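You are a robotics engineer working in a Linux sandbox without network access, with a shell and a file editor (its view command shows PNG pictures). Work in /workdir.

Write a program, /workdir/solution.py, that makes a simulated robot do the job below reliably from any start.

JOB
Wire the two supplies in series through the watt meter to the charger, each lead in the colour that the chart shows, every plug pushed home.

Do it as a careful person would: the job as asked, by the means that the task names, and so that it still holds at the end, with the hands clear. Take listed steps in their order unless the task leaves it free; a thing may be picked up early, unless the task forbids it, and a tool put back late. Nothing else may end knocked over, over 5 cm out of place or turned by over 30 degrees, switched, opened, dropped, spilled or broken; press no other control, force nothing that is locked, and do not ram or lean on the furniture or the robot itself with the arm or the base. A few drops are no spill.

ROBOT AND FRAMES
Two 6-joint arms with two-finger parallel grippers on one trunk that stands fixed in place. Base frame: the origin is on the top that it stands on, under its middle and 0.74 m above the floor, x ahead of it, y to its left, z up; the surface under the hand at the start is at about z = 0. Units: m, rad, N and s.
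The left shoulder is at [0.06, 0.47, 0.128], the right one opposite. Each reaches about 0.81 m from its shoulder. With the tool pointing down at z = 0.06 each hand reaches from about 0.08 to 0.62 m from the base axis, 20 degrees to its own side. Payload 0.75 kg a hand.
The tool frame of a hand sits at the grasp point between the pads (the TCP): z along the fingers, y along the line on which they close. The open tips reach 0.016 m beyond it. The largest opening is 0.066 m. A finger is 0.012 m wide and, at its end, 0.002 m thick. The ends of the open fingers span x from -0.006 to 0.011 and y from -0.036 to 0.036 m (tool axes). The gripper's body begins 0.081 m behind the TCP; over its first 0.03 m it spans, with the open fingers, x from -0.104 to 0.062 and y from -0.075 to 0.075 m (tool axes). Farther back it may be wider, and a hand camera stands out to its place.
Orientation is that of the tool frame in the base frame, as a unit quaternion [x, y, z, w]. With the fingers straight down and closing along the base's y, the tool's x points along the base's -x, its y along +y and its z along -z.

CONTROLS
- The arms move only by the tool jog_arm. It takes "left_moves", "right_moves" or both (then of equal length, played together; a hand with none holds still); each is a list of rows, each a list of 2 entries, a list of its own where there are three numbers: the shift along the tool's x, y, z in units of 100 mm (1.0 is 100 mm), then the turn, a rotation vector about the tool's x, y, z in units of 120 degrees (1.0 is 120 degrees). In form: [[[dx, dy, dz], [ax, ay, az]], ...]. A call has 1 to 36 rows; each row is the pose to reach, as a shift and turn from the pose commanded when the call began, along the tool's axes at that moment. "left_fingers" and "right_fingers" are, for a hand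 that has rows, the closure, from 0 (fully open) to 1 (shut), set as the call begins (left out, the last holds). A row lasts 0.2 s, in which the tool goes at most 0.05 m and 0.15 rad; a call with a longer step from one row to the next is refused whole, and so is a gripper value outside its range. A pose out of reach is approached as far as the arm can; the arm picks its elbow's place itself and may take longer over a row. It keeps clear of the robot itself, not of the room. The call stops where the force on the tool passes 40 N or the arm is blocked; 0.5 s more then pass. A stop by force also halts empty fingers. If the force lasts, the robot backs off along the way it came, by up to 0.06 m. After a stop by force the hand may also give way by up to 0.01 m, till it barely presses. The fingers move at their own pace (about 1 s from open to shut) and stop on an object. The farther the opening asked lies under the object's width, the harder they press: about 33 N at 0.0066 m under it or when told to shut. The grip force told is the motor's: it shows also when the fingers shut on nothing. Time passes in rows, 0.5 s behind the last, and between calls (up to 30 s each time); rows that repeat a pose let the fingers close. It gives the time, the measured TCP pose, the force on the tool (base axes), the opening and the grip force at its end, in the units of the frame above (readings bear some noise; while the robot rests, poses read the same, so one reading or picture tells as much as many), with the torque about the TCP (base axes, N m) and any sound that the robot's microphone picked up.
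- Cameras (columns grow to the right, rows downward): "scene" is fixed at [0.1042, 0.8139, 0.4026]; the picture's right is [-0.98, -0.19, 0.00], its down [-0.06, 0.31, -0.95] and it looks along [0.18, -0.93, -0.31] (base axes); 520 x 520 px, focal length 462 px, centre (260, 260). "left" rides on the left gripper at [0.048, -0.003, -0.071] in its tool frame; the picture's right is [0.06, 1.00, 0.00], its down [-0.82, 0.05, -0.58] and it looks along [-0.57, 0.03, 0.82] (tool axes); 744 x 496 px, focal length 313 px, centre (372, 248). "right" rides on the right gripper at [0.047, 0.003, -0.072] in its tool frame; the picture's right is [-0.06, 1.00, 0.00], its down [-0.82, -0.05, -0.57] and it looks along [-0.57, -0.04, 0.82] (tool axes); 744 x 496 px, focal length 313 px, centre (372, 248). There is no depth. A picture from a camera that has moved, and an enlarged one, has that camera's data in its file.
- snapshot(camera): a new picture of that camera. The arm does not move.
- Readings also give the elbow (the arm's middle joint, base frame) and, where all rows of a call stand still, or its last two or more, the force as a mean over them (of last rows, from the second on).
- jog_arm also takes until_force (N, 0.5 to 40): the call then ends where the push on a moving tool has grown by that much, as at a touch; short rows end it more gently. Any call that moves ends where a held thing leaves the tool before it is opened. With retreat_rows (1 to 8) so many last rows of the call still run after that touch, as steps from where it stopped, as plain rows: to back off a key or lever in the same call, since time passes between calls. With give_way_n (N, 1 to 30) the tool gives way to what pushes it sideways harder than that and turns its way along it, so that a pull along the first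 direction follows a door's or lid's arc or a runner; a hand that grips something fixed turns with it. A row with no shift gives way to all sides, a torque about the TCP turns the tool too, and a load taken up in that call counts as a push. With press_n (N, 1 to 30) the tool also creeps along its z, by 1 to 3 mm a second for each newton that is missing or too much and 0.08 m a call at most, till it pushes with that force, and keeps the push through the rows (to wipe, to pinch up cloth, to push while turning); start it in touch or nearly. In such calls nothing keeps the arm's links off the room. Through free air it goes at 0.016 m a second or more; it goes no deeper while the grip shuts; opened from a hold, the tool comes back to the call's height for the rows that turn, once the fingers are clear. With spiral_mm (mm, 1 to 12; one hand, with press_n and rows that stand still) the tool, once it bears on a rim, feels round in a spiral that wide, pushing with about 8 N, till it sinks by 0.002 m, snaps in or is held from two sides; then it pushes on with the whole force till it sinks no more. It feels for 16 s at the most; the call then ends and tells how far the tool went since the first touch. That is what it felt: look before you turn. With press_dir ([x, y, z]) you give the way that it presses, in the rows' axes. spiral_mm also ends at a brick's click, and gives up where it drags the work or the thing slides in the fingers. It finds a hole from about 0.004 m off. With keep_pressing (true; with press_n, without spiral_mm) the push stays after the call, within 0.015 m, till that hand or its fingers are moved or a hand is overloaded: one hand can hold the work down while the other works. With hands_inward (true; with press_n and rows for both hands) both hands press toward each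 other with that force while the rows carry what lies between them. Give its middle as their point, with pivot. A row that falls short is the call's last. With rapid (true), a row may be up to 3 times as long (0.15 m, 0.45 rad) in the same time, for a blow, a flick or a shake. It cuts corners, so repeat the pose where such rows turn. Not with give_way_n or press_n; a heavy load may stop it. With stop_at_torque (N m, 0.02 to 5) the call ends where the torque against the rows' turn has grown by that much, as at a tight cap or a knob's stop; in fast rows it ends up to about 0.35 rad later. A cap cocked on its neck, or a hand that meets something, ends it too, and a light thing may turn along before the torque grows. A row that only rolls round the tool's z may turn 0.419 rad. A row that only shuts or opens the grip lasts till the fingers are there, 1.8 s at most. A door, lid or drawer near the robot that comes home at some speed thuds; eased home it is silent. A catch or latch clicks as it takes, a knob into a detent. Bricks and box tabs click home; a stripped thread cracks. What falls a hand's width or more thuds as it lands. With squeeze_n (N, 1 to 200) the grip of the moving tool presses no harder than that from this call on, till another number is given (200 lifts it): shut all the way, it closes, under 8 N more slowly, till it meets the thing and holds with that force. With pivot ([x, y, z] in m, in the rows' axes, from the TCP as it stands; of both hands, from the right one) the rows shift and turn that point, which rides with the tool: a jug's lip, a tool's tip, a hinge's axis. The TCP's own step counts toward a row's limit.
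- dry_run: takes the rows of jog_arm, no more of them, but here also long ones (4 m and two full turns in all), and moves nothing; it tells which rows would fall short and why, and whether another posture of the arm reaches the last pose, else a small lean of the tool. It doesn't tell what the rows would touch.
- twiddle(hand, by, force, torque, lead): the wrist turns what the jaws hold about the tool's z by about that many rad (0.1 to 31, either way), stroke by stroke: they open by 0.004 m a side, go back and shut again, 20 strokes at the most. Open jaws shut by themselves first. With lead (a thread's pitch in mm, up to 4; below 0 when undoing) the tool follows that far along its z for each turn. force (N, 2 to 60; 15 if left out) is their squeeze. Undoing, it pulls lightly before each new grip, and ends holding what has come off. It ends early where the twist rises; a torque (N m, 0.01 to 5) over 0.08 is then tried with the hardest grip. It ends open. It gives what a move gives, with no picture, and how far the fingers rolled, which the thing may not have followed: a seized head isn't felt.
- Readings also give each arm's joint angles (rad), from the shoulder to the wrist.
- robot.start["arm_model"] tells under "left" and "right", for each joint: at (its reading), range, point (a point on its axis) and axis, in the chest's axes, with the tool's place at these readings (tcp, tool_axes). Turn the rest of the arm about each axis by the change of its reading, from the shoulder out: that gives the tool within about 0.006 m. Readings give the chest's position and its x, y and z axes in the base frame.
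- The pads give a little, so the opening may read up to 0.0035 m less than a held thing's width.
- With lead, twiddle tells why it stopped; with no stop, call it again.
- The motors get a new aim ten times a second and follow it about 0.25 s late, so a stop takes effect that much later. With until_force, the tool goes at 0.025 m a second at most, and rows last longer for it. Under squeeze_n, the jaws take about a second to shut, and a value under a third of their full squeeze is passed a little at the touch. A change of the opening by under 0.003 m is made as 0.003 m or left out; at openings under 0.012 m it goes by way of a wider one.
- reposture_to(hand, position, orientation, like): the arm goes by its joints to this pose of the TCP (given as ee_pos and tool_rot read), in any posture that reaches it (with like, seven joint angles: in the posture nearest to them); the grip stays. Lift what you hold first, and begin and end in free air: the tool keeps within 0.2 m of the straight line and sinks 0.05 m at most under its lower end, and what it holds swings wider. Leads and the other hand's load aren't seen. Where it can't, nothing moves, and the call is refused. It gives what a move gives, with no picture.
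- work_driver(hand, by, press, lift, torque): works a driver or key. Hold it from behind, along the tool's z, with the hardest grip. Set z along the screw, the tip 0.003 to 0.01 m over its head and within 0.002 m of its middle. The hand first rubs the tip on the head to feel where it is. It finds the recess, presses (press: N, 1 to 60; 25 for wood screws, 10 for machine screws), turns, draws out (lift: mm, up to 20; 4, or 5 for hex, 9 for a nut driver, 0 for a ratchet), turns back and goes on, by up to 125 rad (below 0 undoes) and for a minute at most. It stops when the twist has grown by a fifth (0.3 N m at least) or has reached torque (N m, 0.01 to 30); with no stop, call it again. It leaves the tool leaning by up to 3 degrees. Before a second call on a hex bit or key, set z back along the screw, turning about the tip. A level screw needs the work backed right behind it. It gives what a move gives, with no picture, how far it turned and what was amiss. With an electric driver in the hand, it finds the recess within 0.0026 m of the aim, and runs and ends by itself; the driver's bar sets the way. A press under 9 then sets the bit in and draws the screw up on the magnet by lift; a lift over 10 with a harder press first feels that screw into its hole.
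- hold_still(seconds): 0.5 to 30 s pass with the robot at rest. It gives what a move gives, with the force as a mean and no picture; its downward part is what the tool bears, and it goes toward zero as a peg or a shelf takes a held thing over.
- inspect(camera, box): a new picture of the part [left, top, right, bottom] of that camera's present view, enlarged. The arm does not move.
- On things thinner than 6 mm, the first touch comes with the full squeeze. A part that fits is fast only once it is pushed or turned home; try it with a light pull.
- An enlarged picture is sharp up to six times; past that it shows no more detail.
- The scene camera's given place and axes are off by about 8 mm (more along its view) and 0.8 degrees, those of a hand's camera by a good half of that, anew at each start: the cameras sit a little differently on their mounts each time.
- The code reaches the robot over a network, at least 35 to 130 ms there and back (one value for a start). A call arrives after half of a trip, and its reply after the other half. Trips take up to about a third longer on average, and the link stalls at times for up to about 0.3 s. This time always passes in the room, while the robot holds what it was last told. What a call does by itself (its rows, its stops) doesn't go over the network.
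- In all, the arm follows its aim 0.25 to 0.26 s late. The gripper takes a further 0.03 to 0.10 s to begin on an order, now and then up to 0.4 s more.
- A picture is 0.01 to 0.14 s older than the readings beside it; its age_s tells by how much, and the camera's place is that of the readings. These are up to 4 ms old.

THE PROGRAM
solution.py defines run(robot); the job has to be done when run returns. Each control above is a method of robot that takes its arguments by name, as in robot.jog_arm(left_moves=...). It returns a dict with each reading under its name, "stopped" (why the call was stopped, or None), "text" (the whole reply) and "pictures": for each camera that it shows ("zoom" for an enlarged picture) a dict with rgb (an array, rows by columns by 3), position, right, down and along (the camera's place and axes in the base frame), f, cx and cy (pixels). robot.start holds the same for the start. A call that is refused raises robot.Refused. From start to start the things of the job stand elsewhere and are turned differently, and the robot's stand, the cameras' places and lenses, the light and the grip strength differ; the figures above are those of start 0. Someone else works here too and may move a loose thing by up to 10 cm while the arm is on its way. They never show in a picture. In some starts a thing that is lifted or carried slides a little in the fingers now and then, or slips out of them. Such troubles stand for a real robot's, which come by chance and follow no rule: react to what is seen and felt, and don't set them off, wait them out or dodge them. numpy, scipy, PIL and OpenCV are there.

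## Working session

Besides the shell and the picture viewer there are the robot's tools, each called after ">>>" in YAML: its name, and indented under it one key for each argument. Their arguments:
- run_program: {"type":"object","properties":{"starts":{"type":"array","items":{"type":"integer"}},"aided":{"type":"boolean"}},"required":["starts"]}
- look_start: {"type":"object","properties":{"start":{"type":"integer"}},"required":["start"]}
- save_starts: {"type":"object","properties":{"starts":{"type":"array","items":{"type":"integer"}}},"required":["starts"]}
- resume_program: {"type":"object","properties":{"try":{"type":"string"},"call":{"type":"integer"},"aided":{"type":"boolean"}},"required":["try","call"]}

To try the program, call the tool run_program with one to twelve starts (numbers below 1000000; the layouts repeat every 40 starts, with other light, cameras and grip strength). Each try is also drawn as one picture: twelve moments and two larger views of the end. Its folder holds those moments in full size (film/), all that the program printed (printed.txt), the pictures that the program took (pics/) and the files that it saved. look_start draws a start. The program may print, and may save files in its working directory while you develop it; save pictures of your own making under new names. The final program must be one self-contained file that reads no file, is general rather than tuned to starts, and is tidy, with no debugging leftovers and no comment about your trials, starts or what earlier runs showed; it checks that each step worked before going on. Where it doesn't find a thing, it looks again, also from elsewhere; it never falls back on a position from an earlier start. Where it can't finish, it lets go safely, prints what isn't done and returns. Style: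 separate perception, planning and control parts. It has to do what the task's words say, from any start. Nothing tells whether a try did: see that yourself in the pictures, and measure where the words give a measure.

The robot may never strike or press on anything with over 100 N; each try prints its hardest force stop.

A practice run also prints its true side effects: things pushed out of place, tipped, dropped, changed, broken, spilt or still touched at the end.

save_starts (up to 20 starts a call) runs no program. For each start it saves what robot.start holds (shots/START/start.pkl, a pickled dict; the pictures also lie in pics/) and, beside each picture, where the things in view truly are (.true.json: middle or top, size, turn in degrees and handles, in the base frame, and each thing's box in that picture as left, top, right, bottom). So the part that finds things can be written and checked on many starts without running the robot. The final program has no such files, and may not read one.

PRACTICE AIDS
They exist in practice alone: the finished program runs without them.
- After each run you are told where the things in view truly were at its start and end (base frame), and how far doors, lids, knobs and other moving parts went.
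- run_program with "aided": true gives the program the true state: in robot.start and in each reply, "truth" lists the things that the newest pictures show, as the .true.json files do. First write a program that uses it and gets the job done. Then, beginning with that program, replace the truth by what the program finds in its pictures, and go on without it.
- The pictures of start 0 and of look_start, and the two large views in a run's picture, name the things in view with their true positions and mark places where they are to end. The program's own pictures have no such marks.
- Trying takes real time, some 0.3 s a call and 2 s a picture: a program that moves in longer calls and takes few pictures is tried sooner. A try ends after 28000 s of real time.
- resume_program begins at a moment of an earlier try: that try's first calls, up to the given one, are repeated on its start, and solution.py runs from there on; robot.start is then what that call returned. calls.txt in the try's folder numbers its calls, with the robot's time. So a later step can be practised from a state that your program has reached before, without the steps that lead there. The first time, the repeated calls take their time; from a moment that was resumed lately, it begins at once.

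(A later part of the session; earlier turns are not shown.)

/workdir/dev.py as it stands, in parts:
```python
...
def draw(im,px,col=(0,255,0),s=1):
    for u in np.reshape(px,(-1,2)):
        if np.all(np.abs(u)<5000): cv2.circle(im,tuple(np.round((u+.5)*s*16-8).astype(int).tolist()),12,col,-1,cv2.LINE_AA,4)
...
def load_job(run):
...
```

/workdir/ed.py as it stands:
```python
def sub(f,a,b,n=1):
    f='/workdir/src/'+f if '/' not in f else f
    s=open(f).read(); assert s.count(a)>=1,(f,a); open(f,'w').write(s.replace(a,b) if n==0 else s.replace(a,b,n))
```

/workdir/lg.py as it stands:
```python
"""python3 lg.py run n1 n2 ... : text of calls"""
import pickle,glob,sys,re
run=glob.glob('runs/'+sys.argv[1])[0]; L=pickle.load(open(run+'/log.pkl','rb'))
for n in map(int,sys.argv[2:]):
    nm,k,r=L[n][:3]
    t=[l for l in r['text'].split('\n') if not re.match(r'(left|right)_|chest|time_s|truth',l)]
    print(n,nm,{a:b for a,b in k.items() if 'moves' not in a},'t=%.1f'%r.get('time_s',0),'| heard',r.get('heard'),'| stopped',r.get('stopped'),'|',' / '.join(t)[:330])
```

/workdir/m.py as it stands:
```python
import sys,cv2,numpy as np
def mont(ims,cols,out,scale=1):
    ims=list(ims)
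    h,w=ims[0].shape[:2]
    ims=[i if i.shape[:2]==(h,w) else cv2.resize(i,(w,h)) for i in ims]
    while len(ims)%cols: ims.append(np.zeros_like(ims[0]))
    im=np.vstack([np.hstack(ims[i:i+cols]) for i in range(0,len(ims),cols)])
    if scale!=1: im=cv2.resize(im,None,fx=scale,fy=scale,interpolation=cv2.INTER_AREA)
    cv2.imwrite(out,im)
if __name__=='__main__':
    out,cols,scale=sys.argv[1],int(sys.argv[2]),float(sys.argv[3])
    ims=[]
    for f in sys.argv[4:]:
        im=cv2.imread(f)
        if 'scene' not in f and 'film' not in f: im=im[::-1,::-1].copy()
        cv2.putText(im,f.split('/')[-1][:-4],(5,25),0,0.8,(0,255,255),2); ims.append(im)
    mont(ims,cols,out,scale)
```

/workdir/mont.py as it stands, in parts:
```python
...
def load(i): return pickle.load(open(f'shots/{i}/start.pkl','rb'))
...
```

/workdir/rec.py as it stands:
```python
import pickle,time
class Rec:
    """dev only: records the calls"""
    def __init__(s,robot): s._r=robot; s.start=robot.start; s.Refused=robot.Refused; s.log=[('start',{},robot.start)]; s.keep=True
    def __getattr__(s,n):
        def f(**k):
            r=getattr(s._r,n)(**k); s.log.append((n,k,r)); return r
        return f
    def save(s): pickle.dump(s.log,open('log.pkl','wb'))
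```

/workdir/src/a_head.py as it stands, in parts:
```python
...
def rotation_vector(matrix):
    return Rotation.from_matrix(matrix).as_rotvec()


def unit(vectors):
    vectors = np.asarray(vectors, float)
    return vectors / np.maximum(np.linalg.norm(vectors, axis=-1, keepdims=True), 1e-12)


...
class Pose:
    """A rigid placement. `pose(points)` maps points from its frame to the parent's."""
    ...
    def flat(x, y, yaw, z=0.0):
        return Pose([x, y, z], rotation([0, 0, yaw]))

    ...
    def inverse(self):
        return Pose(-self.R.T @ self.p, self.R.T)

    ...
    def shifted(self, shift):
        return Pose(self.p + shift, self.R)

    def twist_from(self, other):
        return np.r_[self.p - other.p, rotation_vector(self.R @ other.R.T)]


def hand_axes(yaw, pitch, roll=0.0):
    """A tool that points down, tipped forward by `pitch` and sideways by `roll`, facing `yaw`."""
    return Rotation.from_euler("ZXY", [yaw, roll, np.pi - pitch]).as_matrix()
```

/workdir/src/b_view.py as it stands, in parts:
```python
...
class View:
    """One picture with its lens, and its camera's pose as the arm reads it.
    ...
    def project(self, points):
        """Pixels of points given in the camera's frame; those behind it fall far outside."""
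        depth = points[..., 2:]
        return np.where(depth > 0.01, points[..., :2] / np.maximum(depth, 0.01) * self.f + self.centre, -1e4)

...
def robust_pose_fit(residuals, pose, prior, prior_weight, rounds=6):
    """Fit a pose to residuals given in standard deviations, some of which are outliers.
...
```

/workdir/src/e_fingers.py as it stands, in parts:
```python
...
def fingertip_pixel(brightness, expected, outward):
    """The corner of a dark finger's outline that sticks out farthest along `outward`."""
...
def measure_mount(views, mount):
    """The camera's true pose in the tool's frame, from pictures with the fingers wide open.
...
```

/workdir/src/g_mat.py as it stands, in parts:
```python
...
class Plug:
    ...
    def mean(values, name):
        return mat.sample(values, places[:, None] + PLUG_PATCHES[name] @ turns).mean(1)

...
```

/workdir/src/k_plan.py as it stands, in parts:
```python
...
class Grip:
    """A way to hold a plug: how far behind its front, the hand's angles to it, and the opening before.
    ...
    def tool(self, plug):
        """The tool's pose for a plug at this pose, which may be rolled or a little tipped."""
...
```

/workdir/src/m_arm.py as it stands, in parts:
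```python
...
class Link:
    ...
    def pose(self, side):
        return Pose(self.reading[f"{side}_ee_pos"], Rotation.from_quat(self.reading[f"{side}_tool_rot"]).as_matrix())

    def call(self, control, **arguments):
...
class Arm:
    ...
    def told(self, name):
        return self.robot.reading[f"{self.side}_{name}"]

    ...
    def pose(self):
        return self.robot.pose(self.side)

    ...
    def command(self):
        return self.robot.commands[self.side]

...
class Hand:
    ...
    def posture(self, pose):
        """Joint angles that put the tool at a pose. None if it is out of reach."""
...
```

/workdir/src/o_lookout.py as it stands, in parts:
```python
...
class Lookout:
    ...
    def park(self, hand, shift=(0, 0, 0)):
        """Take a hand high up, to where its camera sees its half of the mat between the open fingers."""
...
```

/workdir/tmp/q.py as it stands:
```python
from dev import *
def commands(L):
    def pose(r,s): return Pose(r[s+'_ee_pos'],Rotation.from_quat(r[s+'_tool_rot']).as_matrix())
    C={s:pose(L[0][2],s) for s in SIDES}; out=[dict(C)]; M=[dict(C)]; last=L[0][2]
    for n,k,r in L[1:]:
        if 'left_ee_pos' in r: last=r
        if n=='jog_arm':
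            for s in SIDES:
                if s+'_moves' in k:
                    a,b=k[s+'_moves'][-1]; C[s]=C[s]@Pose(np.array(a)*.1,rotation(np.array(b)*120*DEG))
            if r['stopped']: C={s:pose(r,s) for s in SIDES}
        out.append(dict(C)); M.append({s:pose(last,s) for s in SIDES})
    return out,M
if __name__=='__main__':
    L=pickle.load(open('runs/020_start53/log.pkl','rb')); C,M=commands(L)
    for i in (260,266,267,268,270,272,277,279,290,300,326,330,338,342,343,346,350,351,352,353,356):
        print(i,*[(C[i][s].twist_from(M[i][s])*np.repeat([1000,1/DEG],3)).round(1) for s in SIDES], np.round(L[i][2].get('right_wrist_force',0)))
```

>>> resume_program:
  try: "021_start152"
  call: 371

```text
start 152: the program ran to its end; ended at 749 s after 16 calls; force stops 0; side effects: pw rig is still touched; pw black1 b is still touched; picture: runs/027_start152/film.png
truly, at the start (base frame, m): yellow lead middle [0.203, 0.141, 0.003]; yellow banana plug middle [0.306, 0.169, 0.007], turned -92.0 degrees; yellow banana plug middle [0.304, 0.107, 0.007], turned -92.0 degrees; black lead middle [0.113, 0.261, 0.003]; black banana plug middle [0.215, 0.229, 0.007], turned -91.0 degrees; red lead middle [0.183, -0.081, 0.003]; red banana plug middle [0.289, -0.067, 0.007], turned -99.0 degrees; red banana plug middle [0.279, -0.128, 0.007], turned -99.0 degrees; black lead middle [0.199, 0.023, 0.003]; black banana plug middle [0.301, 0.052, 0.007], turned -91.0 degrees; black banana plug middle [0.3, -0.01, 0.007], turned -91.0 degrees; red lead middle [0.316, -0.314, 0.003]; red banana plug middle [0.42, -0.292, 0.007], turned -95.0 degrees; red banana plug middle [0.415, -0.354, 0.007], turned -95.0 degrees; charging rig middle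 [0.456, 0.042, 0.043], turned -89.0 degrees; wiring chart middle [0.615, -0.012, 0.162], turned -90.0 degrees
truly, at the end (base frame, m): yellow lead middle [0.256, 0.235, 0.022]; yellow banana plug middle [0.355, 0.263, 0.042], turned -89.0 degrees; yellow banana plug middle [0.356, 0.208, 0.042], turned -89.0 degrees; black lead middle [0.266, 0.203, 0.028]; black banana plug middle [0.355, 0.303, 0.042], turned -89.0 degrees; black banana plug middle [0.357, 0.105, 0.042], turned -90.0 degrees; red lead middle [0.257, 0.115, 0.027]; red banana plug middle [0.356, 0.168, 0.042], turned -89.0 degrees; red banana plug middle [0.357, 0.064, 0.042], turned -90.0 degrees; black lead middle [0.239, -0.07, 0.014]; black banana plug middle [0.3, 0.04, 0.007], turned -48.0 degrees; black banana plug middle [0.355, -0.111, 0.042], turned -90.0 degrees; red lead middle [0.316, -0.314, 0.003]; red banana plug middle [0.42, -0.292, 0.007], turned -95.0 degrees; red banana plug middle [0.415, -0.354, 0.007], turned -95.0 degrees; charging rig middle [0.456, 0.042, 0.043], turned -89.0 degrees
021_start152 371 711.8 711.8
start True 0 [ 0. -0.  0.  0.  0.  0.] [-24.  -8.   3.] [-0.02 -0.37  0.26] -0.082 
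Fz6 +0 True 0 [ 0.   0.   0.  -0.1 -0.   0.1] [-25.  -8.   4.] [ 0.15 -0.41  0.25] -0.083 
Fy4 +0 True 0 [-0.   0.  -0.1 -0.1  0.1  0.1] [-24. -10.   5.] [ 0.32 -0.13  0.28] -0.082 
Mz.2 +0 True 0 [-0.   0.1 -0.1 -0.2  0.1  0.2] [-26. -13.   1.] [ 0.56 -0.82  0.57] -0.082 
My.4 +0 True 0 [ 0.   0.   0.  -0.3 -0.   0.2] [-21.  -4.   5.] [-0.02  0.09  0.18] -0.083 
Fy8 +0 True 0 [ 0.   0.   0.  -0.3 -0.   0.2] [-25. -10.   2.] [ 0.35 -0.68  0.5 ] -0.083 
Mz.5 +0 True 0 [-0.2  0.   0.  -0.1 -0.  -0.4] [-22.  -5.   4.] [-0.25 -0.06  0.01] -0.084 
My.9 +0 True 0 [-0.1  0.1 -0.1 -0.1 -0.  -0.2] [-21.  -4.   6.] [-0.33  0.25 -0.1 ] -0.083 
Fz11 +0 True 0 [-0.1  0.1  0.  -0.1 -0.  -0.1] [-25. -12.   1.] [ 0.2  -0.45  0.22] -0.083 
Fz6 +4 True 0 [ 0.   0.   0.  -0.2 -0.  -0. ] [-23.  -9.   3.] [ 0.32 -0.15  0.3 ] -0.083 
Fy4 +4 True 0 [ 0.1  0.1  0.  -0.3 -0.   0.2] [-26. -12.   3.] [ 0.38 -0.91  0.25] -0.083 
Mz.2 +4 True 0 [ 0.1  0.1 -0.1 -0.4  0.1  0.2] [-27. -12.   3.] [ 0.46 -0.91  0.3 ] -0.083 
My.4 +4 True 0 [ 0.1  0.1  0.  -0.4 -0.   0.2] [-25.  -7.   3.] [ 0.03 -0.69  0.13] -0.083 
Fy8 +4 True 0 [ 0.1  0.1  0.  -0.4 -0.   0.2] [-26. -11.   2.] [ 0.23 -0.48  0.26] -0.083 
Mz.5 +4 True 0 [-0.1  0.1  0.  -0.2 -0.  -0.3] [-24.  -9.   3.] [-0.06 -0.21  0.03] -0.084 
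My.9 +4 True 0 [-0.   0.2 -0.1 -0.2  0.1  0.1] [-22.  -5.   4.] [-0.16  0.13  0.1 ] -0.083 
Fz11 +4 True 0 [ 0.   0.2  0.  -0.2 -0.   0.1] [-22.  -5.   6.] [-0.14  0.12  0.11] -0.083
```

```bash
cd /workdir; grep -h mount runs/02[01]*/notes.txt | tr '\n' ';'; echo; grep -H mount runs/021_start152/notes.txt;  python3 lg.py 021_start152 493; cat src/e_fingers.py; for r in runs/021*; do echo $r $(grep " held " $r/notes.txt | awk '{print $4}' | tr '\n' ' '); done
```

```text
7 left mount 4 [4.5 -1.6 -3.9];23 right mount 4 [0.4 1.1 3.5];7 left mount 4 [-1.6 -2.1 2.5];23 right mount 4 [1.5 2.2 1.4];7 left mount 4 [3.3 1.6 -2.8];23 right mount 4 [-0.4 -0.4 -4.2];7 left mount 4 [3.5 2.7 -3.1];23 right mount 4 [-4.7 -2.2 6.0];7 left mount 4 [5.5 0.1 -2.5];23 right mount 4 [-0.1 -3.8 1.3];7 left mount 4 [0.3 2.2 3.0];23 right mount 4 [-2.9 -3.5 -1.6];7 left mount 4 [0.6 -2.0 -2.8];23 right mount 4 [1.5 -3.3 2.4];7 left mount 4 [-2.0 3.7 -0.9];23 right mount 4 [2.3 -1.4 6.2];7 left mount 4 [-0.5 0.8 7.6];23 right mount 4 [-1.2 1.5 3.6];7 left mount 4 [0.3 2.7 -0.6];23 right mount 4 [2.3 -3.3 9.3];7 left mount 4 [2.0 1.7 7.5];23 right mount 4 [-0.6 -1.4 4.3];7 left mount 4 [-0.0 -4.2 -1.3];23 right mount 4 [3.3 -1.7 -2.1];7 left mount 4 [5.3 -1.5 -8.4];23 right mount 4 [0.9 -2.2 1.4];7 left mount 4 [-0.79 -1.47 -0.47];23 right mount 4 [2.1 -1.9 -11.0];7 left mount 4 [7.2 -1.7 -0.5];23 right mount 4 [2.9 -4.4 4.4];7 left mount 4 [6.8 -4.0 -4.5];23 right mount 4 [-5.1 -1.9 9.0];7 left mount 4 [2.1 4.1 -4.1];23 right mount 4 [-1.8 -0.9 3.0];7 left mount 4 [0.9 0.5 -2.6];29 right mount 7 [0.00 0.00 0.00];
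runs/021_start152/notes.txt:7 left mount 4 [0.9 0.5 -2.6]
runs/021_start152/notes.txt:29 right mount 7 [0.00 0.00 0.00]
493 jog_arm {} t=956.7 | heard None | stopped stopped in row 5 (right hand): the arm was blocked (hand on something outside); the commanded pose is now the measured one | right joints allow a turn about the tool's z of: [1.92, -4.189] / stops so far: 2, the hardest at 40 N / stopped in row 5 (right hand): the arm was blocked (hand on something outside); the commanded pose is now the measured one


# ======================================================================================
# Perception: the hand's own fingers
# ======================================================================================

def fingertip_pixel(brightness, expected, outward):
    """The corner of a dark finger's outline that sticks out farthest along `outward`."""
    half = 55
    corner = np.round(expected).astype(int) - half
    window = cv2.GaussianBlur(brightness[corner[1]:corner[1] + 2 * half, corner[0]:corner[0] + 2 * half], (0, 0), 0.8)
    window = cv2.resize(window, None, fx=4, fy=4, interpolation=cv2.INTER_CUBIC)
    root = np.round((half - outward * half * 0.9) * 4).astype(int)
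    finger, behind = np.percentile(window, [8, 75])
    labels, _ = ndimage.label(ndimage.binary_opening(window < 0.55 * finger + 0.45 * behind, iterations=5))
    near_root = labels[max(root[1] - 90, 0):root[1] + 90, max(root[0] - 90, 0):root[0] + 90]
    if behind < finger + 25 or not near_root.any():
        return None
    pixels = np.argwhere(labels == np.bincount(near_root[near_root > 0]).argmax())[:, ::-1]
    pixel = (pixels[(pixels @ outward).argmax()] + 0.5) / 4 - 0.5
    return corner + pixel + 0.7 * outward if np.abs(pixel - half).max() < half - 3 else None


def measure_mount(views, mount):
    """The camera's true pose in the tool's frame, from pictures with the fingers wide open.

    The fingers are what stays dark in all of them. None if their tips don't stand out.
    """
    view = views[0]
    brightness = np.max([other.rgb.max(2) for other in views], 0)
    corners = FINGERTIP + np.array([[0, -1, 0], [0, 1, 0]]) * FULL_OPENING / 2
    expected = view.project(mount.inverse(corners))
    inward = unit(expected.mean(0) - expected)
    ahead = unit(expected.mean(0) - view.project(mount.inverse(FINGERTIP - [0.01, 0, 0])))
    pixels = [fingertip_pixel(brightness, pixel, unit(way + 1.3 * ahead)) for pixel, way in zip(expected, inward)]
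    if any(pixel is None for pixel in pixels):
        return None
    weight = np.diag(1 / np.r_[[6 * MM] * 3, [0.5 * DEG] * 3] ** 2)
    measured, _, agreed = robust_pose_fit(
        lambda pose: (view.project(pose.inverse(corners)) - pixels).ravel() / 0.7, mount, mount, weight, rounds=12)
    return measured if agreed.min() > 0.3 and np.linalg.norm(measured.p - mount.p) < 0.022 else None


def past_fingers(view, points):
    """Which points, given in the camera's frame, are surely not hidden by the fingers."""
    eye, rays = view.mount.p, points @ view.mount.R.T
    depth = np.maximum(rays[..., 2], 1e-6)
    across = eye[0] + rays[..., 0] * (FINGERTIP[2] - eye[2]) / depth
    share = np.minimum((FINGERTIP[0] + 0.008 - eye[0]) / np.minimum(rays[..., 0], -1e-6), (FINGERTIP[2] - eye[2]) / depth)
    deepest = np.minimum((-0.012 - eye[0]) / np.minimum(rays[..., 0], -1e-6), (FINGERTIP[2] - eye[2]) / depth)
    sideways = np.maximum(*(np.abs(eye[1] + rays[..., 1] * part) for part in (share, deepest)))
    return (across > FINGERTIP[0] + 1.2 * MM) | (sideways < view.opening / 2 - 1 * MM)
runs/021_start121 0.2 0.2 0.2 0.2 0.1 0.2 0.1 0.1 0.6 0.5 0.1 0.1 -0.2 -0.2 -0.5 -0.4 -0.3 -0.2
runs/021_start125 0.3 0.3 0.3 0.3 0.1 0.0 0.1 0.2 0.3 0.2 0.1 0.1 -0.1 -0.2 0.6 0.6 0.6 -0.2 -0.2 -0.3 -0.3
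runs/021_start130 0.1 0.2 0.2 0.2 0.3 0.3 0.5 0.4 -0.2 -0.2 -0.3 -0.3 0.3 0.3 -0.1 -0.1 -0.2 -0.2 0.1 0.0
runs/021_start134 0.0 0.1 0.2 0.2 -0.3 -0.3 -0.6 -0.5 0.2 0.2 0.3 0.2 -0.2 -0.2 -0.3 -0.2 0.2 0.1 0.1 0.0
runs/021_start136 0.2 0.2 0.1 0.1 0.2 0.2 0.5 0.6 0.6 0.0 -0.0 -0.2 -0.3 0.4 0.4 0.0 0.1 -0.2 -0.1 -0.0 -0.0
runs/021_start138 -0.3 -0.3 -0.4 -0.3 -0.3 0.0 0.1 0.2 0.2 -0.2 -0.3 -0.1 -0.2 0.1 0.1 0.5 0.4 0.3 0.3 0.0 0.0
runs/021_start141 -0.1 -0.1 -0.0 0.0 0.3 0.3 0.1 0.2 0.2 -0.3 -0.1 0.2 0.2 0.1 0.2 0.2 0.2 0.2 0.2 0.4 0.4
runs/021_start143 0.1 0.1 0.0 -0.0 -0.1 -0.0 -0.2 -0.2 0.1 0.2 0.0 0.1 -0.2 -0.2 -0.0 -0.1 0.2 0.2 0.2 0.2
runs/021_start144 0.3 0.3 0.2 0.2 0.1 0.2 0.1 0.1 0.2 0.2 0.0 0.1 -0.2 -0.2 0.3 0.3 -0.2 -0.2 0.0 -0.0 -0.3 -0.2
runs/021_start146 0.1 0.2 0.0 0.0 0.0 0.0 0.4 0.3 0.3 0.2 0.2 0.2 0.1 0.1 0.2 0.2 0.0 0.0 -0.3 -0.4
runs/021_start150 0.0 0.0 0.3 0.3 0.1 0.1 0.0 0.1 -0.1 -0.1 0.4 0.3 0.3 -0.2 -0.2 -0.3 -0.3
runs/021_start152 0.2 0.2 0.3 0.3 0.2 0.2 0.2 0.4 0.3 0.2 0.2 0.2 0.1 0.0 -1.8 -1.9 0.3 0.3 0.3 -1.7 -1.7 -1.9 -1.9
```

```bash
cd /workdir; cat > tmp/mm.py <<'E'
from dev import *
job,vs,L=load_job('runs/021_start152')
h=job.hands[1]; V=[h.lens]+[v for v in vs if v.side=='right' and v.n<=29]
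print([v.n for v in V[1:]])
mount=h.told_mount; ims=[]
for k in (4,7):
    views=V[:k]; view=views[0]
    brightness = np.max([other.rgb.max(2) for other in views], 0)
    corners = FINGERTIP + np.array([[0, -1, 0], [0, 1, 0]]) * FULL_OPENING / 2
    expected = view.project(mount.inverse(corners))
    inward = unit(expected.mean(0) - expected)
    ahead = unit(expected.mean(0) - view.project(mount.inverse(FINGERTIP - [0.01, 0, 0])))
    pixels = [fingertip_pixel(brightness, pixel, unit(way + 1.3 * ahead)) for pixel, way in zip(expected, inward)]
    print(expected,pixels)
    im=cv2.cvtColor(brightness.clip(0,255).astype('u1'),cv2.COLOR_GRAY2BGR); draw(im,expected,(0,0,255))
    for e in expected: cv2.rectangle(im,tuple((e-55).astype(int).tolist()),tuple((e+55).astype(int).tolist()),(0,0,255))
    for p in pixels:
        if p is not None: cv2.circle(im,tuple(np.round(p).astype(int).tolist()),3,(0,255,0))
    ims.append(im)
    if all(p is not None for p in pixels):
        weight = np.diag(1 / np.r_[[6 * MM] * 3, [0.5 * DEG] * 3] ** 2)
        m,_,ag=robust_pose_fit(lambda pose: (view.project(pose.inverse(corners)) - pixels).ravel() / 0.7, mount, mount, weight, rounds=12); print(m.twist_from(mount)*1000,ag)
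mont(ims,2,'tmp/a.png',1)
E
python3 - < tmp/mm.py; cat src/b_view.py
```

```text
[19, 21, 23, 25, 27, 29]
[[259.71 185.55]
 [480.14 172.97]] [None, array([470.18, 203.84])]
[[259.71 185.55]
 [480.14 172.97]] [None, array([470.18, 203.84])]

# ======================================================================================
# Perception: pictures
# ======================================================================================

class View:
    """One picture with its lens, and its camera's pose as the arm reads it.

    A hand adds its joint angles, its opening, the camera's mount and the camera's true pose.
    """

    def __init__(self, picture):
        self.rgb = np.ascontiguousarray(picture["rgb"][..., :3], np.float32)
        self.f = float(picture["f"])
        self.centre = np.array([picture["cx"], picture["cy"]], float) - 0.5
        axes = np.column_stack([picture["right"], picture["down"], picture["along"]])
        self.read = Pose(picture["position"], Rotation.from_matrix(axes).as_matrix())

    def project(self, points):
        """Pixels of points given in the camera's frame; those behind it fall far outside."""
        depth = points[..., 2:]
        return np.where(depth > 0.01, points[..., :2] / np.maximum(depth, 0.01) * self.f + self.centre, -1e4)

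    def rays(self, pixels):
        flat = (pixels - self.centre) / self.f
        return np.concatenate([flat, np.ones_like(flat[..., :1])], -1)

    def shows(self, pixels, margin=1):
        size = np.array(self.rgb.shape[1::-1])
        return np.all((pixels >= margin) & (pixels <= size - 1 - margin), -1)

    def sample(self, pixels):
        """Colours at a two-dimensional array of pixels."""
        return cv2.remap(self.rgb, pixels.astype(np.float32), None, cv2.INTER_LINEAR,
                         borderMode=cv2.BORDER_REPLICATE)


def numeric_jacobian(residuals, pose):
    """Residuals at a pose and their derivatives by its twist."""
    base = residuals(pose)
    return base, np.column_stack([(residuals(pose.moved(step)) - base) / 1e-5 for step in np.eye(6) * 1e-5])


def robust_pose_fit(residuals, pose, prior, prior_weight, rounds=6):
    """Fit a pose to residuals given in standard deviations, some of which are outliers.

    Returns the pose, the information that the residuals alone hold, and their weights.
    """
    for step in range(rounds):
        values, jacobian = numeric_jacobian(residuals, pose)
        scale = 1.5 * 2.0 ** max(0, rounds - 4 - step)
        weights = 1 / (1 + (values / scale) ** 2) ** 2
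        information = jacobian.T @ (jacobian * weights[:, None])
        gradient = jacobian.T @ (values * weights) + prior_weight @ pose.twist_from(prior)
        pose = pose.moved(-np.linalg.solve(information + prior_weight, gradient))
    return pose, information, weights


def parabola_peaks(scores):
    """Place and height of each row's highest value, between samples."""
    best = np.clip(scores.argmax(1), 1, scores.shape[1] - 2)
    low, mid, high = (scores[np.arange(len(scores)), best + k] for k in (-1, 0, 1))
    shift = np.clip((high - low) / np.maximum(2 * (2 * mid - low - high), 1e-9), -1, 1)
    return best + shift, np.where((mid >= low) & (mid >= high), mid, 0.0)
```

View /workdir/tmp/a.png

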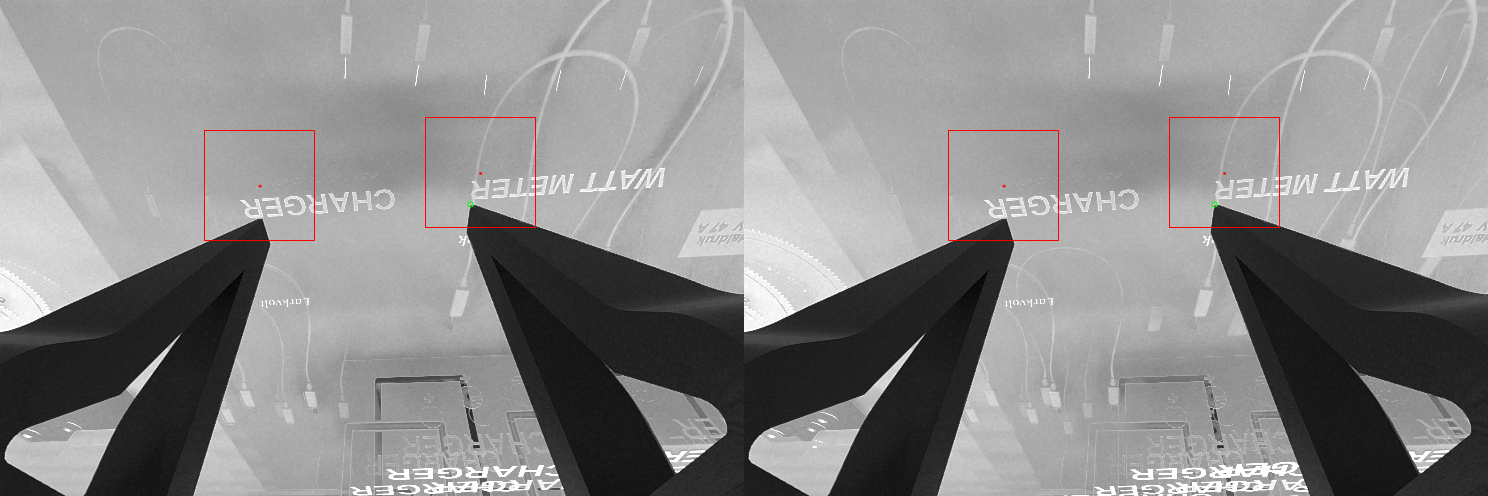

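```bash
cd /workdir; python3 - <<'E'
from ed import sub
sub('e_fingers.py','''    half = 55
''','''    half = 75
''')
sub('e_fingers.py','''    root = np.round((half - outward * half * 0.9) * 4).astype(int)
    finger, behind = np.percentile(window, [8, 75])
    labels, _ = ndimage.label(ndimage.binary_opening(window < 0.55 * finger + 0.45 * behind, iterations=5))
    near_root = labels[max(root[1] - 90, 0):root[1] + 90, max(root[0] - 90, 0):root[0] + 90]
    if behind < finger + 25 or not near_root.any():
        return None
    pixels = np.argwhere(labels == np.bincount(near_root[near_root > 0]).argmax())[:, ::-1]
''','''    finger, behind = np.percentile(brightness, 12), np.percentile(window, 75)
    labels, count = ndimage.label(ndimage.binary_opening(window < 0.55 * finger + 0.45 * behind, iterations=5))
    if behind < finger + 25 or not count:
        return None
    pixels = np.argwhere(labels == np.bincount(labels[labels > 0]).argmax())[:, ::-1]
''')
sub('e_fingers.py','< 0.022 else','< 0.03 else')
E
cat > tmp/mm.py <<'E'
from dev import *
for run in sorted(glob.glob('runs/02[01]*')):
    L=pickle.load(open(run+'/log.pkl','rb'))[:31]; r=type('R',(),{})(); r.start=L[0][2]; job=Job(r); st,mounts=pickle.load(open(run+'/cal.pkl','rb')); out=[]
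    for h in job.hands:
        V=[h.lens]+[View(l[2]['pictures'][h.side]) for l in L[1:] if h.side in l[2].get('pictures',{})][:3]
        m=measure_mount(V,h.told_mount); out+=[m and (m.p-h.told_mount.p)*1000, m and (m.p-mounts[h.side][0])*1000]
    print(run[-3:],*out)
E
python3 - < tmp/mm.py
```

```text
t42 [ 4.45 -1.62 -3.88] [0. 0. 0.] [0.35 1.07 3.57] [-0.04 -0.04  0.09]
t45 [-1.68 -2.09  2.7 ] [-0.08  0.01  0.18] [1.52 2.23 1.36] [0. 0. 0.]
t49 [ 3.38  1.61 -2.81] [ 0.03 -0.    0.02] [-0.45 -0.45 -4.07] [-0.04 -0.04  0.11]
t50 [ 3.51  2.66 -3.06] [ 0.03 -0.08  0.02] [-4.68 -2.24  6.  ] [0.03 0.   0.02]
t53 [ 5.49  0.13 -2.5 ] [0. 0. 0.] [-0.17 -3.81  1.53] [-0.09  0.01  0.19]
t67 [0.23 2.2  3.09] [-0.04  0.04  0.09] [-2.88 -3.51 -1.59] [0. 0. 0.]
121 [ 0.62 -2.   -2.85] [0. 0. 0.] [ 1.41 -3.25  2.52] [-0.05  0.04  0.1 ]
125 [-1.96  3.65 -1.  ] [ 0.07 -0.03 -0.08] [ 2.3  -1.37  6.26] [0.03 0.   0.02]
130 [-0.52  0.81  7.7 ] [-0.04  0.04  0.08] [-1.24  1.46  3.58] [0. 0. 0.]
134 [ 0.43  2.73 -0.79] [ 0.15 -0.   -0.16] [ 2.29 -3.19  9.3 ] [0.03 0.07 0.02]
136 [2.07 1.7  7.54] [ 0.03 -0.    0.02] [-0.61 -1.43  4.32] [0.03 0.   0.03]
138 [-0.09 -4.2  -1.2 ] [-0.04  0.04  0.1 ] [ 3.37 -1.72 -2.03] [0.03 0.   0.03]
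141 [ 5.26 -1.57 -8.24] [-0.06 -0.04  0.12] [ 0.94 -2.23  1.4 ] [ 0.03 -0.    0.02]
143 [-0.87 -1.46 -0.28] [-0.08  0.01  0.2 ] [  2.09  -1.87 -11.04] [0. 0. 0.]
144 [ 7.29 -1.72 -0.5 ] [ 0.06 -0.    0.04] [ 2.93 -4.34  4.46] [0.02 0.07 0.02]
146 [ 6.87 -4.09 -4.56] [ 0.09 -0.05 -0.09] [-5.08 -1.87  9.01] [0. 0. 0.]
150 [ 2.12  4.09 -4.02] [ 0.06 -0.    0.04] [-1.81 -0.91  3.  ] [0. 0. 0.]
152 [ 0.93  0.5  -2.73] [ 0.08 -0.04 -0.09] [9.86 1.78 1.28] [9.86 1.78 1.28]
```

```bash
cd /workdir
cat > exp4.py <<'E'
import sys; sys.path.insert(0,'/workdir')
from dev import *
import re
def txt(r): return [l for l in r['text'].split('\n') if not l.startswith(('left_','right_','chest'))]
def run(robot):
    job=Job(robot); link=job.robot; h=job.hands[0]; arm=h.arm; out=[]
    def rows(poses): return [[((arm.command.inverse@p).p/.1).tolist(),(rotation_vector((arm.command.inverse@p).R)/(120*DEG)).tolist()] for p in poses]
    def lagp(tag): print(tag,[(a.arm.command.twist_from(a.arm.pose)*np.repeat([1000,1/DEG],3)).round(1) for a in job.hands])
    job.lookout.park(job.hands[1]); h.go(Pose([0.22,0.2,0.15],hand_axes(0,15*DEG))); lagp('normal')
    first=True
    for yaw in (-135,-90,-45,0,45,90,135):
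        for y in (0.0,0.07,0.14,0.22,0.26,0.30,0.34,0.38,0.44):
            xs=np.arange(0.27,0.03,-0.015); P=[Grip().tool(Pose.flat(x,y,yaw*DEG,BODY_HALF)) for x in xs]
            r=robot.dry_run(left_moves=rows([Pose([0.26,y,0.08],hand_axes(yaw*DEG/2,15*DEG))]+P))
            if first: print(r['text'][:900],list(r)); first=False
            out.append((yaw,y,[(p.p,p.R) for p in P],r['text'],[h.posture(p) for p in P]))
    pickle.dump(out,open('dry.pkl','wb'))
    # fall short on purpose, then resync
    h.go(Pose([0.2,0.3,0.1],hand_axes(0,15*DEG))); lagp('near')
    ok=arm.jog([arm.command.shifted([-0.02*k,0.008*k,0]) for k in range(1,9)]); print(txt(link.reading)); lagp('short')
    goal=arm.pose; j=list(arm.told('joint angles'))
    try:
        r=link.call('reposture_to',hand='left',position=goal.p.tolist(),orientation=Rotation.from_matrix(goal.R).as_quat().tolist(),like=j); print(txt(r))
        link.commands['left']=goal
    except Setback as e: print(e)
    lagp('repost')
    h.go(Pose([0.22,0.2,0.15],hand_axes(0,15*DEG))); lagp('normal again'); print(txt(link.reading))
E
cp exp4.py solution.py
```

```text
(no output)
```

>>> run_program:
  starts: [0]

```text
start 0: the program ran to its end; ended at 17 s after 69 calls; force stops 0; side effects: none; picture: runs/028_start0/film.png
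truly, at the start (base frame, m): yellow lead middle [0.201, 0.079, 0.004]; yellow banana plug middle [0.279, 0.15, 0.007], turned -65.0 degrees; yellow banana plug middle [0.306, 0.095, 0.007], turned -64.0 degrees; black lead middle [0.111, 0.238, 0.003]; black banana plug middle [0.213, 0.269, 0.007], turned -90.0 degrees; black banana plug middle [0.213, 0.207, 0.007], turned -90.0 degrees; red lead middle [0.22, -0.107, 0.003]; red banana plug middle [0.324, -0.084, 0.007], turned -94.0 degrees; red banana plug middle [0.32, -0.146, 0.007], turned -94.0 degrees; black lead middle [0.191, 0.023, 0.004]; black banana plug middle [0.298, 0.028, 0.007], turned -103.0 degrees; black banana plug middle [0.282, -0.032, 0.007], turned -104.0 degrees; red lead middle [0.15, -0.267, 0.003]; red banana plug middle [0.242, -0.215, 0.007], turned -77.0 degrees; red banana plug middle [0.256, -0.275, 0.007], turned -77.0 degrees; charging rig middle [0.467, 0.022, 0.043], turned -90.0 degrees
truly, at the end (base frame, m): yellow lead middle [0.201, 0.079, 0.004]; yellow banana plug middle [0.279, 0.15, 0.007], turned -65.0 degrees; yellow banana plug middle [0.306, 0.095, 0.007], turned -64.0 degrees; black lead middle [0.111, 0.238, 0.003]; black banana plug middle [0.213, 0.269, 0.007], turned -90.0 degrees; black banana plug middle [0.213, 0.207, 0.007], turned -90.0 degrees; red lead middle [0.22, -0.107, 0.003]; red banana plug middle [0.324, -0.084, 0.007], turned -94.0 degrees; red banana plug middle [0.32, -0.146, 0.007], turned -94.0 degrees; black lead middle [0.191, 0.023, 0.004]; black banana plug middle [0.298, 0.028, 0.007], turned -103.0 degrees; black banana plug middle [0.282, -0.032, 0.007], turned -104.0 degrees; red lead middle [0.15, -0.267, 0.003]; red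 banana plug middle [0.242, -0.215, 0.007], turned -77.0 degrees; red banana plug middle [0.256, -0.275, 0.007], turned -77.0 degrees; charging rig middle [0.467, 0.022, 0.043], turned -90.0 degrees
normal [array([-2.4, -0.3, -1.8,  0.4,  0.5, -0.3]), array([-2.2,  4.9,  0.2, -0.2,  0.1,  0.6])]
left hand would fall short: row 16, 17, 18 (row 16: the arm would meet the robot's body; short by 0.007 m and 0.0 rad; no clear posture reaches the last pose from here) ['stopped', 'text', 'left hand would fall short', 'pictures']
near [array([-3.1, -0.5, -0.7,  0.4,  0.5, -0.1]), array([-1.8,  4.8, -0. , -0.2,  0.2,  0.4])]
['time_s: 14.7', "left hand out of reach, approached as far as the arm can: row 6 (row 6: the arm would meet the robot's body; short by 0.024 m and 0.0 rad)", "left joints allow a turn about the tool's z of: [2.618, -1.222]"]
short [array([-62.9,  27. ,  -0.6,   0.7,   1. ,  -0. ]), array([-1.7,  4.8, -0.1, -0.2,  0.2,  0.4])]
reposture_to was refused: it found no way there; nothing moved
repost [array([-62.9,  27. ,  -0.6,   0.7,   1. ,  -0. ]), array([-1.7,  4.8, -0.1, -0.2,  0.2,  0.4])]
normal again [array([-59.8,  22.2,   3.3,  -0.1,  -0. ,  -0.1]), array([-1.6,  4.8, -0.1, -0.2,  0.2,  0.4])]
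['time_s: 17.3', "left joints allow a turn about the tool's z of: [4.189, -1.92]"]
```

```bash
cd /workdir && cp sol_dev.py solution.py && ls && wc -l src/*.py && cat sol_dev.py dev.py ed.py
```

```text
__pycache__
an1.py
an2.py
dev.py
ed.py
exp1.py
exp2.py
exp3.py
exp4.py
geo1.py
geo2.py
geo3.py
ins.py
jl.py
kin.py
lg.py
lib0.py
m.py
mont.py
mp.py
old
pics
rec.py
runs
sh.py
shots
sol_dev.py
solution.py
src
st.py
start0
t1.py
t10.py
t11.py
t2.py
t3.py
t4.py
t5.py
t6.py
t7.py
t8.py
t9.py
tmp
tr.py
   124 src/a_head.py
    47 src/a_kinematics.py
    65 src/b_view.py
   173 src/c_panel.py
   127 src/d_plug.py
    50 src/e_fingers.py
    74 src/f_calibration.py
   208 src/g_mat.py
   176 src/h_bench.py
   267 src/k_plan.py
   248 src/m_arm.py
    88 src/n_insertion.py
   122 src/o_lookout.py
   316 src/p_job.py
  2085 total
import sys; sys.path.insert(0,'/workdir')
import dev
from rec import Rec
def run(robot):
    robot=Rec(robot); dev.ROBOT=robot
    dev.MOST_STEPS=45
    job=dev.Job(robot); dev.JOB=job
    try:
        print('result',job.run())
    finally:
        robot.save(); dev.finish()
import glob,pickle,json,sys,time,os
for _f in sorted(glob.glob('/workdir/src/*.py')): exec(compile(open(_f).read(),_f,'exec'))
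np.set_printoptions(suppress=True,linewidth=200,precision=2)
from m import mont
def views(run):
    out=[]; last=None
    for i,(n,k,r,*c) in enumerate(pickle.load(open(run+'/log.pkl','rb'))):
        if 'left_ee_pos' in r: last=r
        for cam,p in r.get('pictures',{}).items():
            v=View(p); v.hand=k.get('camera',cam); v.kind=n; v.index=i; v.reading=last; v.truth=r.get('truth'); out.append(v)
    return out
def draw(im,px,col=(0,255,0),s=1):
    for u in np.reshape(px,(-1,2)):
        if np.all(np.abs(u)<5000): cv2.circle(im,tuple(np.round((u+.5)*s*16-8).astype(int).tolist()),12,col,-1,cv2.LINE_AA,4)
def true_plugs(truth):
    out=[]
    for t in truth:
        if 'plug' in t['name']:
            R=rotation([0,0,(t['yaw']+90)*DEG])@rotation([0,(t['tilt']-90)*DEG,0])
            out.append((t['name'].split()[0],Pose(np.array(t['centre'])+R@[0.0106,0,0],R)))
    return out
def show_plug(v,pose,colour,size=300,gain=1.3):
    pts,nrm,tg,found,on=outline_edges(v,pose,colour,0.6*MM); px=v.project(pose(pts))
    c=(px.min(0)+px.max(0))/2; h=(px.max(0)-px.min(0)).max()*0.62; s=size/(2*h)
    M=np.array([[s,0,size/2-s*c[0]],[0,s,size/2-s*c[1]]]); im=cv2.warpAffine((v.rgb[...,::-1]*gain).clip(0,255).astype('u1'),M,(size,size),flags=cv2.INTER_CUBIC)
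    draw(im,(px*s+M[:,2])[found]); draw(im,(px*s+M[:,2])[~found],(255,0,255)); return im[::-1,::-1].copy()
class _R: pass
def load_job(run):
    L=pickle.load(open(run+'/log.pkl','rb')); r=_R(); r.start=L[0][2]; job=Job(r)
    st,mounts=pickle.load(open(run+'/cal.pkl','rb')); job.calibration.state=st; job.calibration.covariance=np.eye(27)*1e-3**2
    H={h.side:h for h in job.hands}
    for s,m in mounts.items(): H[s].mount=Pose(*m)
    vs=[]
    for v in views(run):
        if v.kind=='start' or v.hand=='scene': continue
        h=H[v.hand]; job.robot.reading=v.reading; v.n=v.index; v.side=v.hand; v.opening=h.opening
        v.angles=h.arm.angles_at(v.read@h.told_mount.inverse); vs.append(h.placed(v))
    return job,vs,L
def map_image(m,plugs=(),ways=()):
    b,r,y=m.shares; im=np.where(m.seen[...,None],235,170)*np.ones(3); 
    im=im*(1-np.clip(b+r+y,0,1))[...,None]+r[...,None]*[0,0,230]+y[...,None]*[0,190,220]; im=im.clip(0,255).astype('u1')
    def px(p): return ((np.asarray(p)[...,:2]-m.origin)/MM)[...,::-1]
    for w in ways:
        if w is not None: draw(im,px(w),(0,200,0))
    for p in plugs:
        c=px(p.pose([[0,.008,0],[.017,0,0],[0,-.008,0],[-.03,-.008,0],[-.03,.008,0]])); cv2.polylines(im,[np.round(c).astype(int)],True,(255,80,0),1,cv2.LINE_AA)
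    im=im[::-1,::-1].copy()
    for p in plugs:
        c=np.array(im.shape[1::-1])-px(p.pose([.02,0,0])); cv2.putText(im,'%d'%(p.score*100),(int(c[0])-8,int(c[1])),0,.4,(200,0,0),1,cv2.LINE_AA)
    return im

ROBOT=None; JOB=None; NOTES=[]; STATES=[]
def _fmt(a):
    if isinstance(a,np.ndarray): return '['+' '.join('%.1f'%v if abs(a).max()>1.5 else '%.2f'%v for v in a.ravel())+']'
    if isinstance(a,(float,np.floating)): return '%.4g'%a
    return str(a).replace('np.float64','')
def note(*a,bench=None):
    n=len(ROBOT.log)-1 if ROBOT else 0
    line='%d '%n+' '.join(_fmt(x) for x in a); NOTES.append(line)
    if ROBOT is None: print(line); return
    STATES.append((n,JOB.calibration.state.copy(),JOB.calibration.covariance.copy(),set(JOB.filled)))
    if bench is not None:
        P=bench.loose
        cv2.imwrite('map%03d.png'%n,np.hstack([map_image(m,P,[np.array([m.apparent(p) for p in w]) for (mm,_),(c,w) in bench.cables.items() if mm is m]) for m in bench.maps[:2]]))
def finish():
    open('notes.txt','w').write('\n'.join(NOTES)+'\n')
    pickle.dump((JOB.calibration.state,{h.side:(h.mount.p,h.mount.R) for h in JOB.hands}),open('cal.pkl','wb'))
    pickle.dump(STATES,open('states.pkl','wb'))
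    print('filled',len(JOB.filled),'steps',sum('STEP' in l for l in NOTES),'retries',sum('RETRY' in l for l in NOTES),'again',sum('AGAIN' in l for l in NOTES),'setbacks',sum('SETBACK' in l for l in NOTES))
def bench_at(run,n=None):
    job,vs,L=load_job(run); ST=pickle.load(open(run+'/states.pkl','rb')); st=[s for s in ST if n is None or s[0]<=n][-1]
    job.calibration.state=st[1]; H={h.side:h for h in job.hands}
    V=[H[v.side].placed(v) for v in vs if v.n<=st[0]][-4:]
    maps=[MatMap(V[2*k:2*k+2],job.rig,[0.26,h.sign*0.16],[0.25,0.34]) for k,h in enumerate(job.hands)]
    return job,Bench(maps,job.rig,job.links,st[3],[])
def sub(f,a,b,n=1):
    f='/workdir/src/'+f if '/' not in f else f
    s=open(f).read(); assert s.count(a)>=1,(f,a); open(f,'w').write(s.replace(a,b) if n==0 else s.replace(a,b,n))
```

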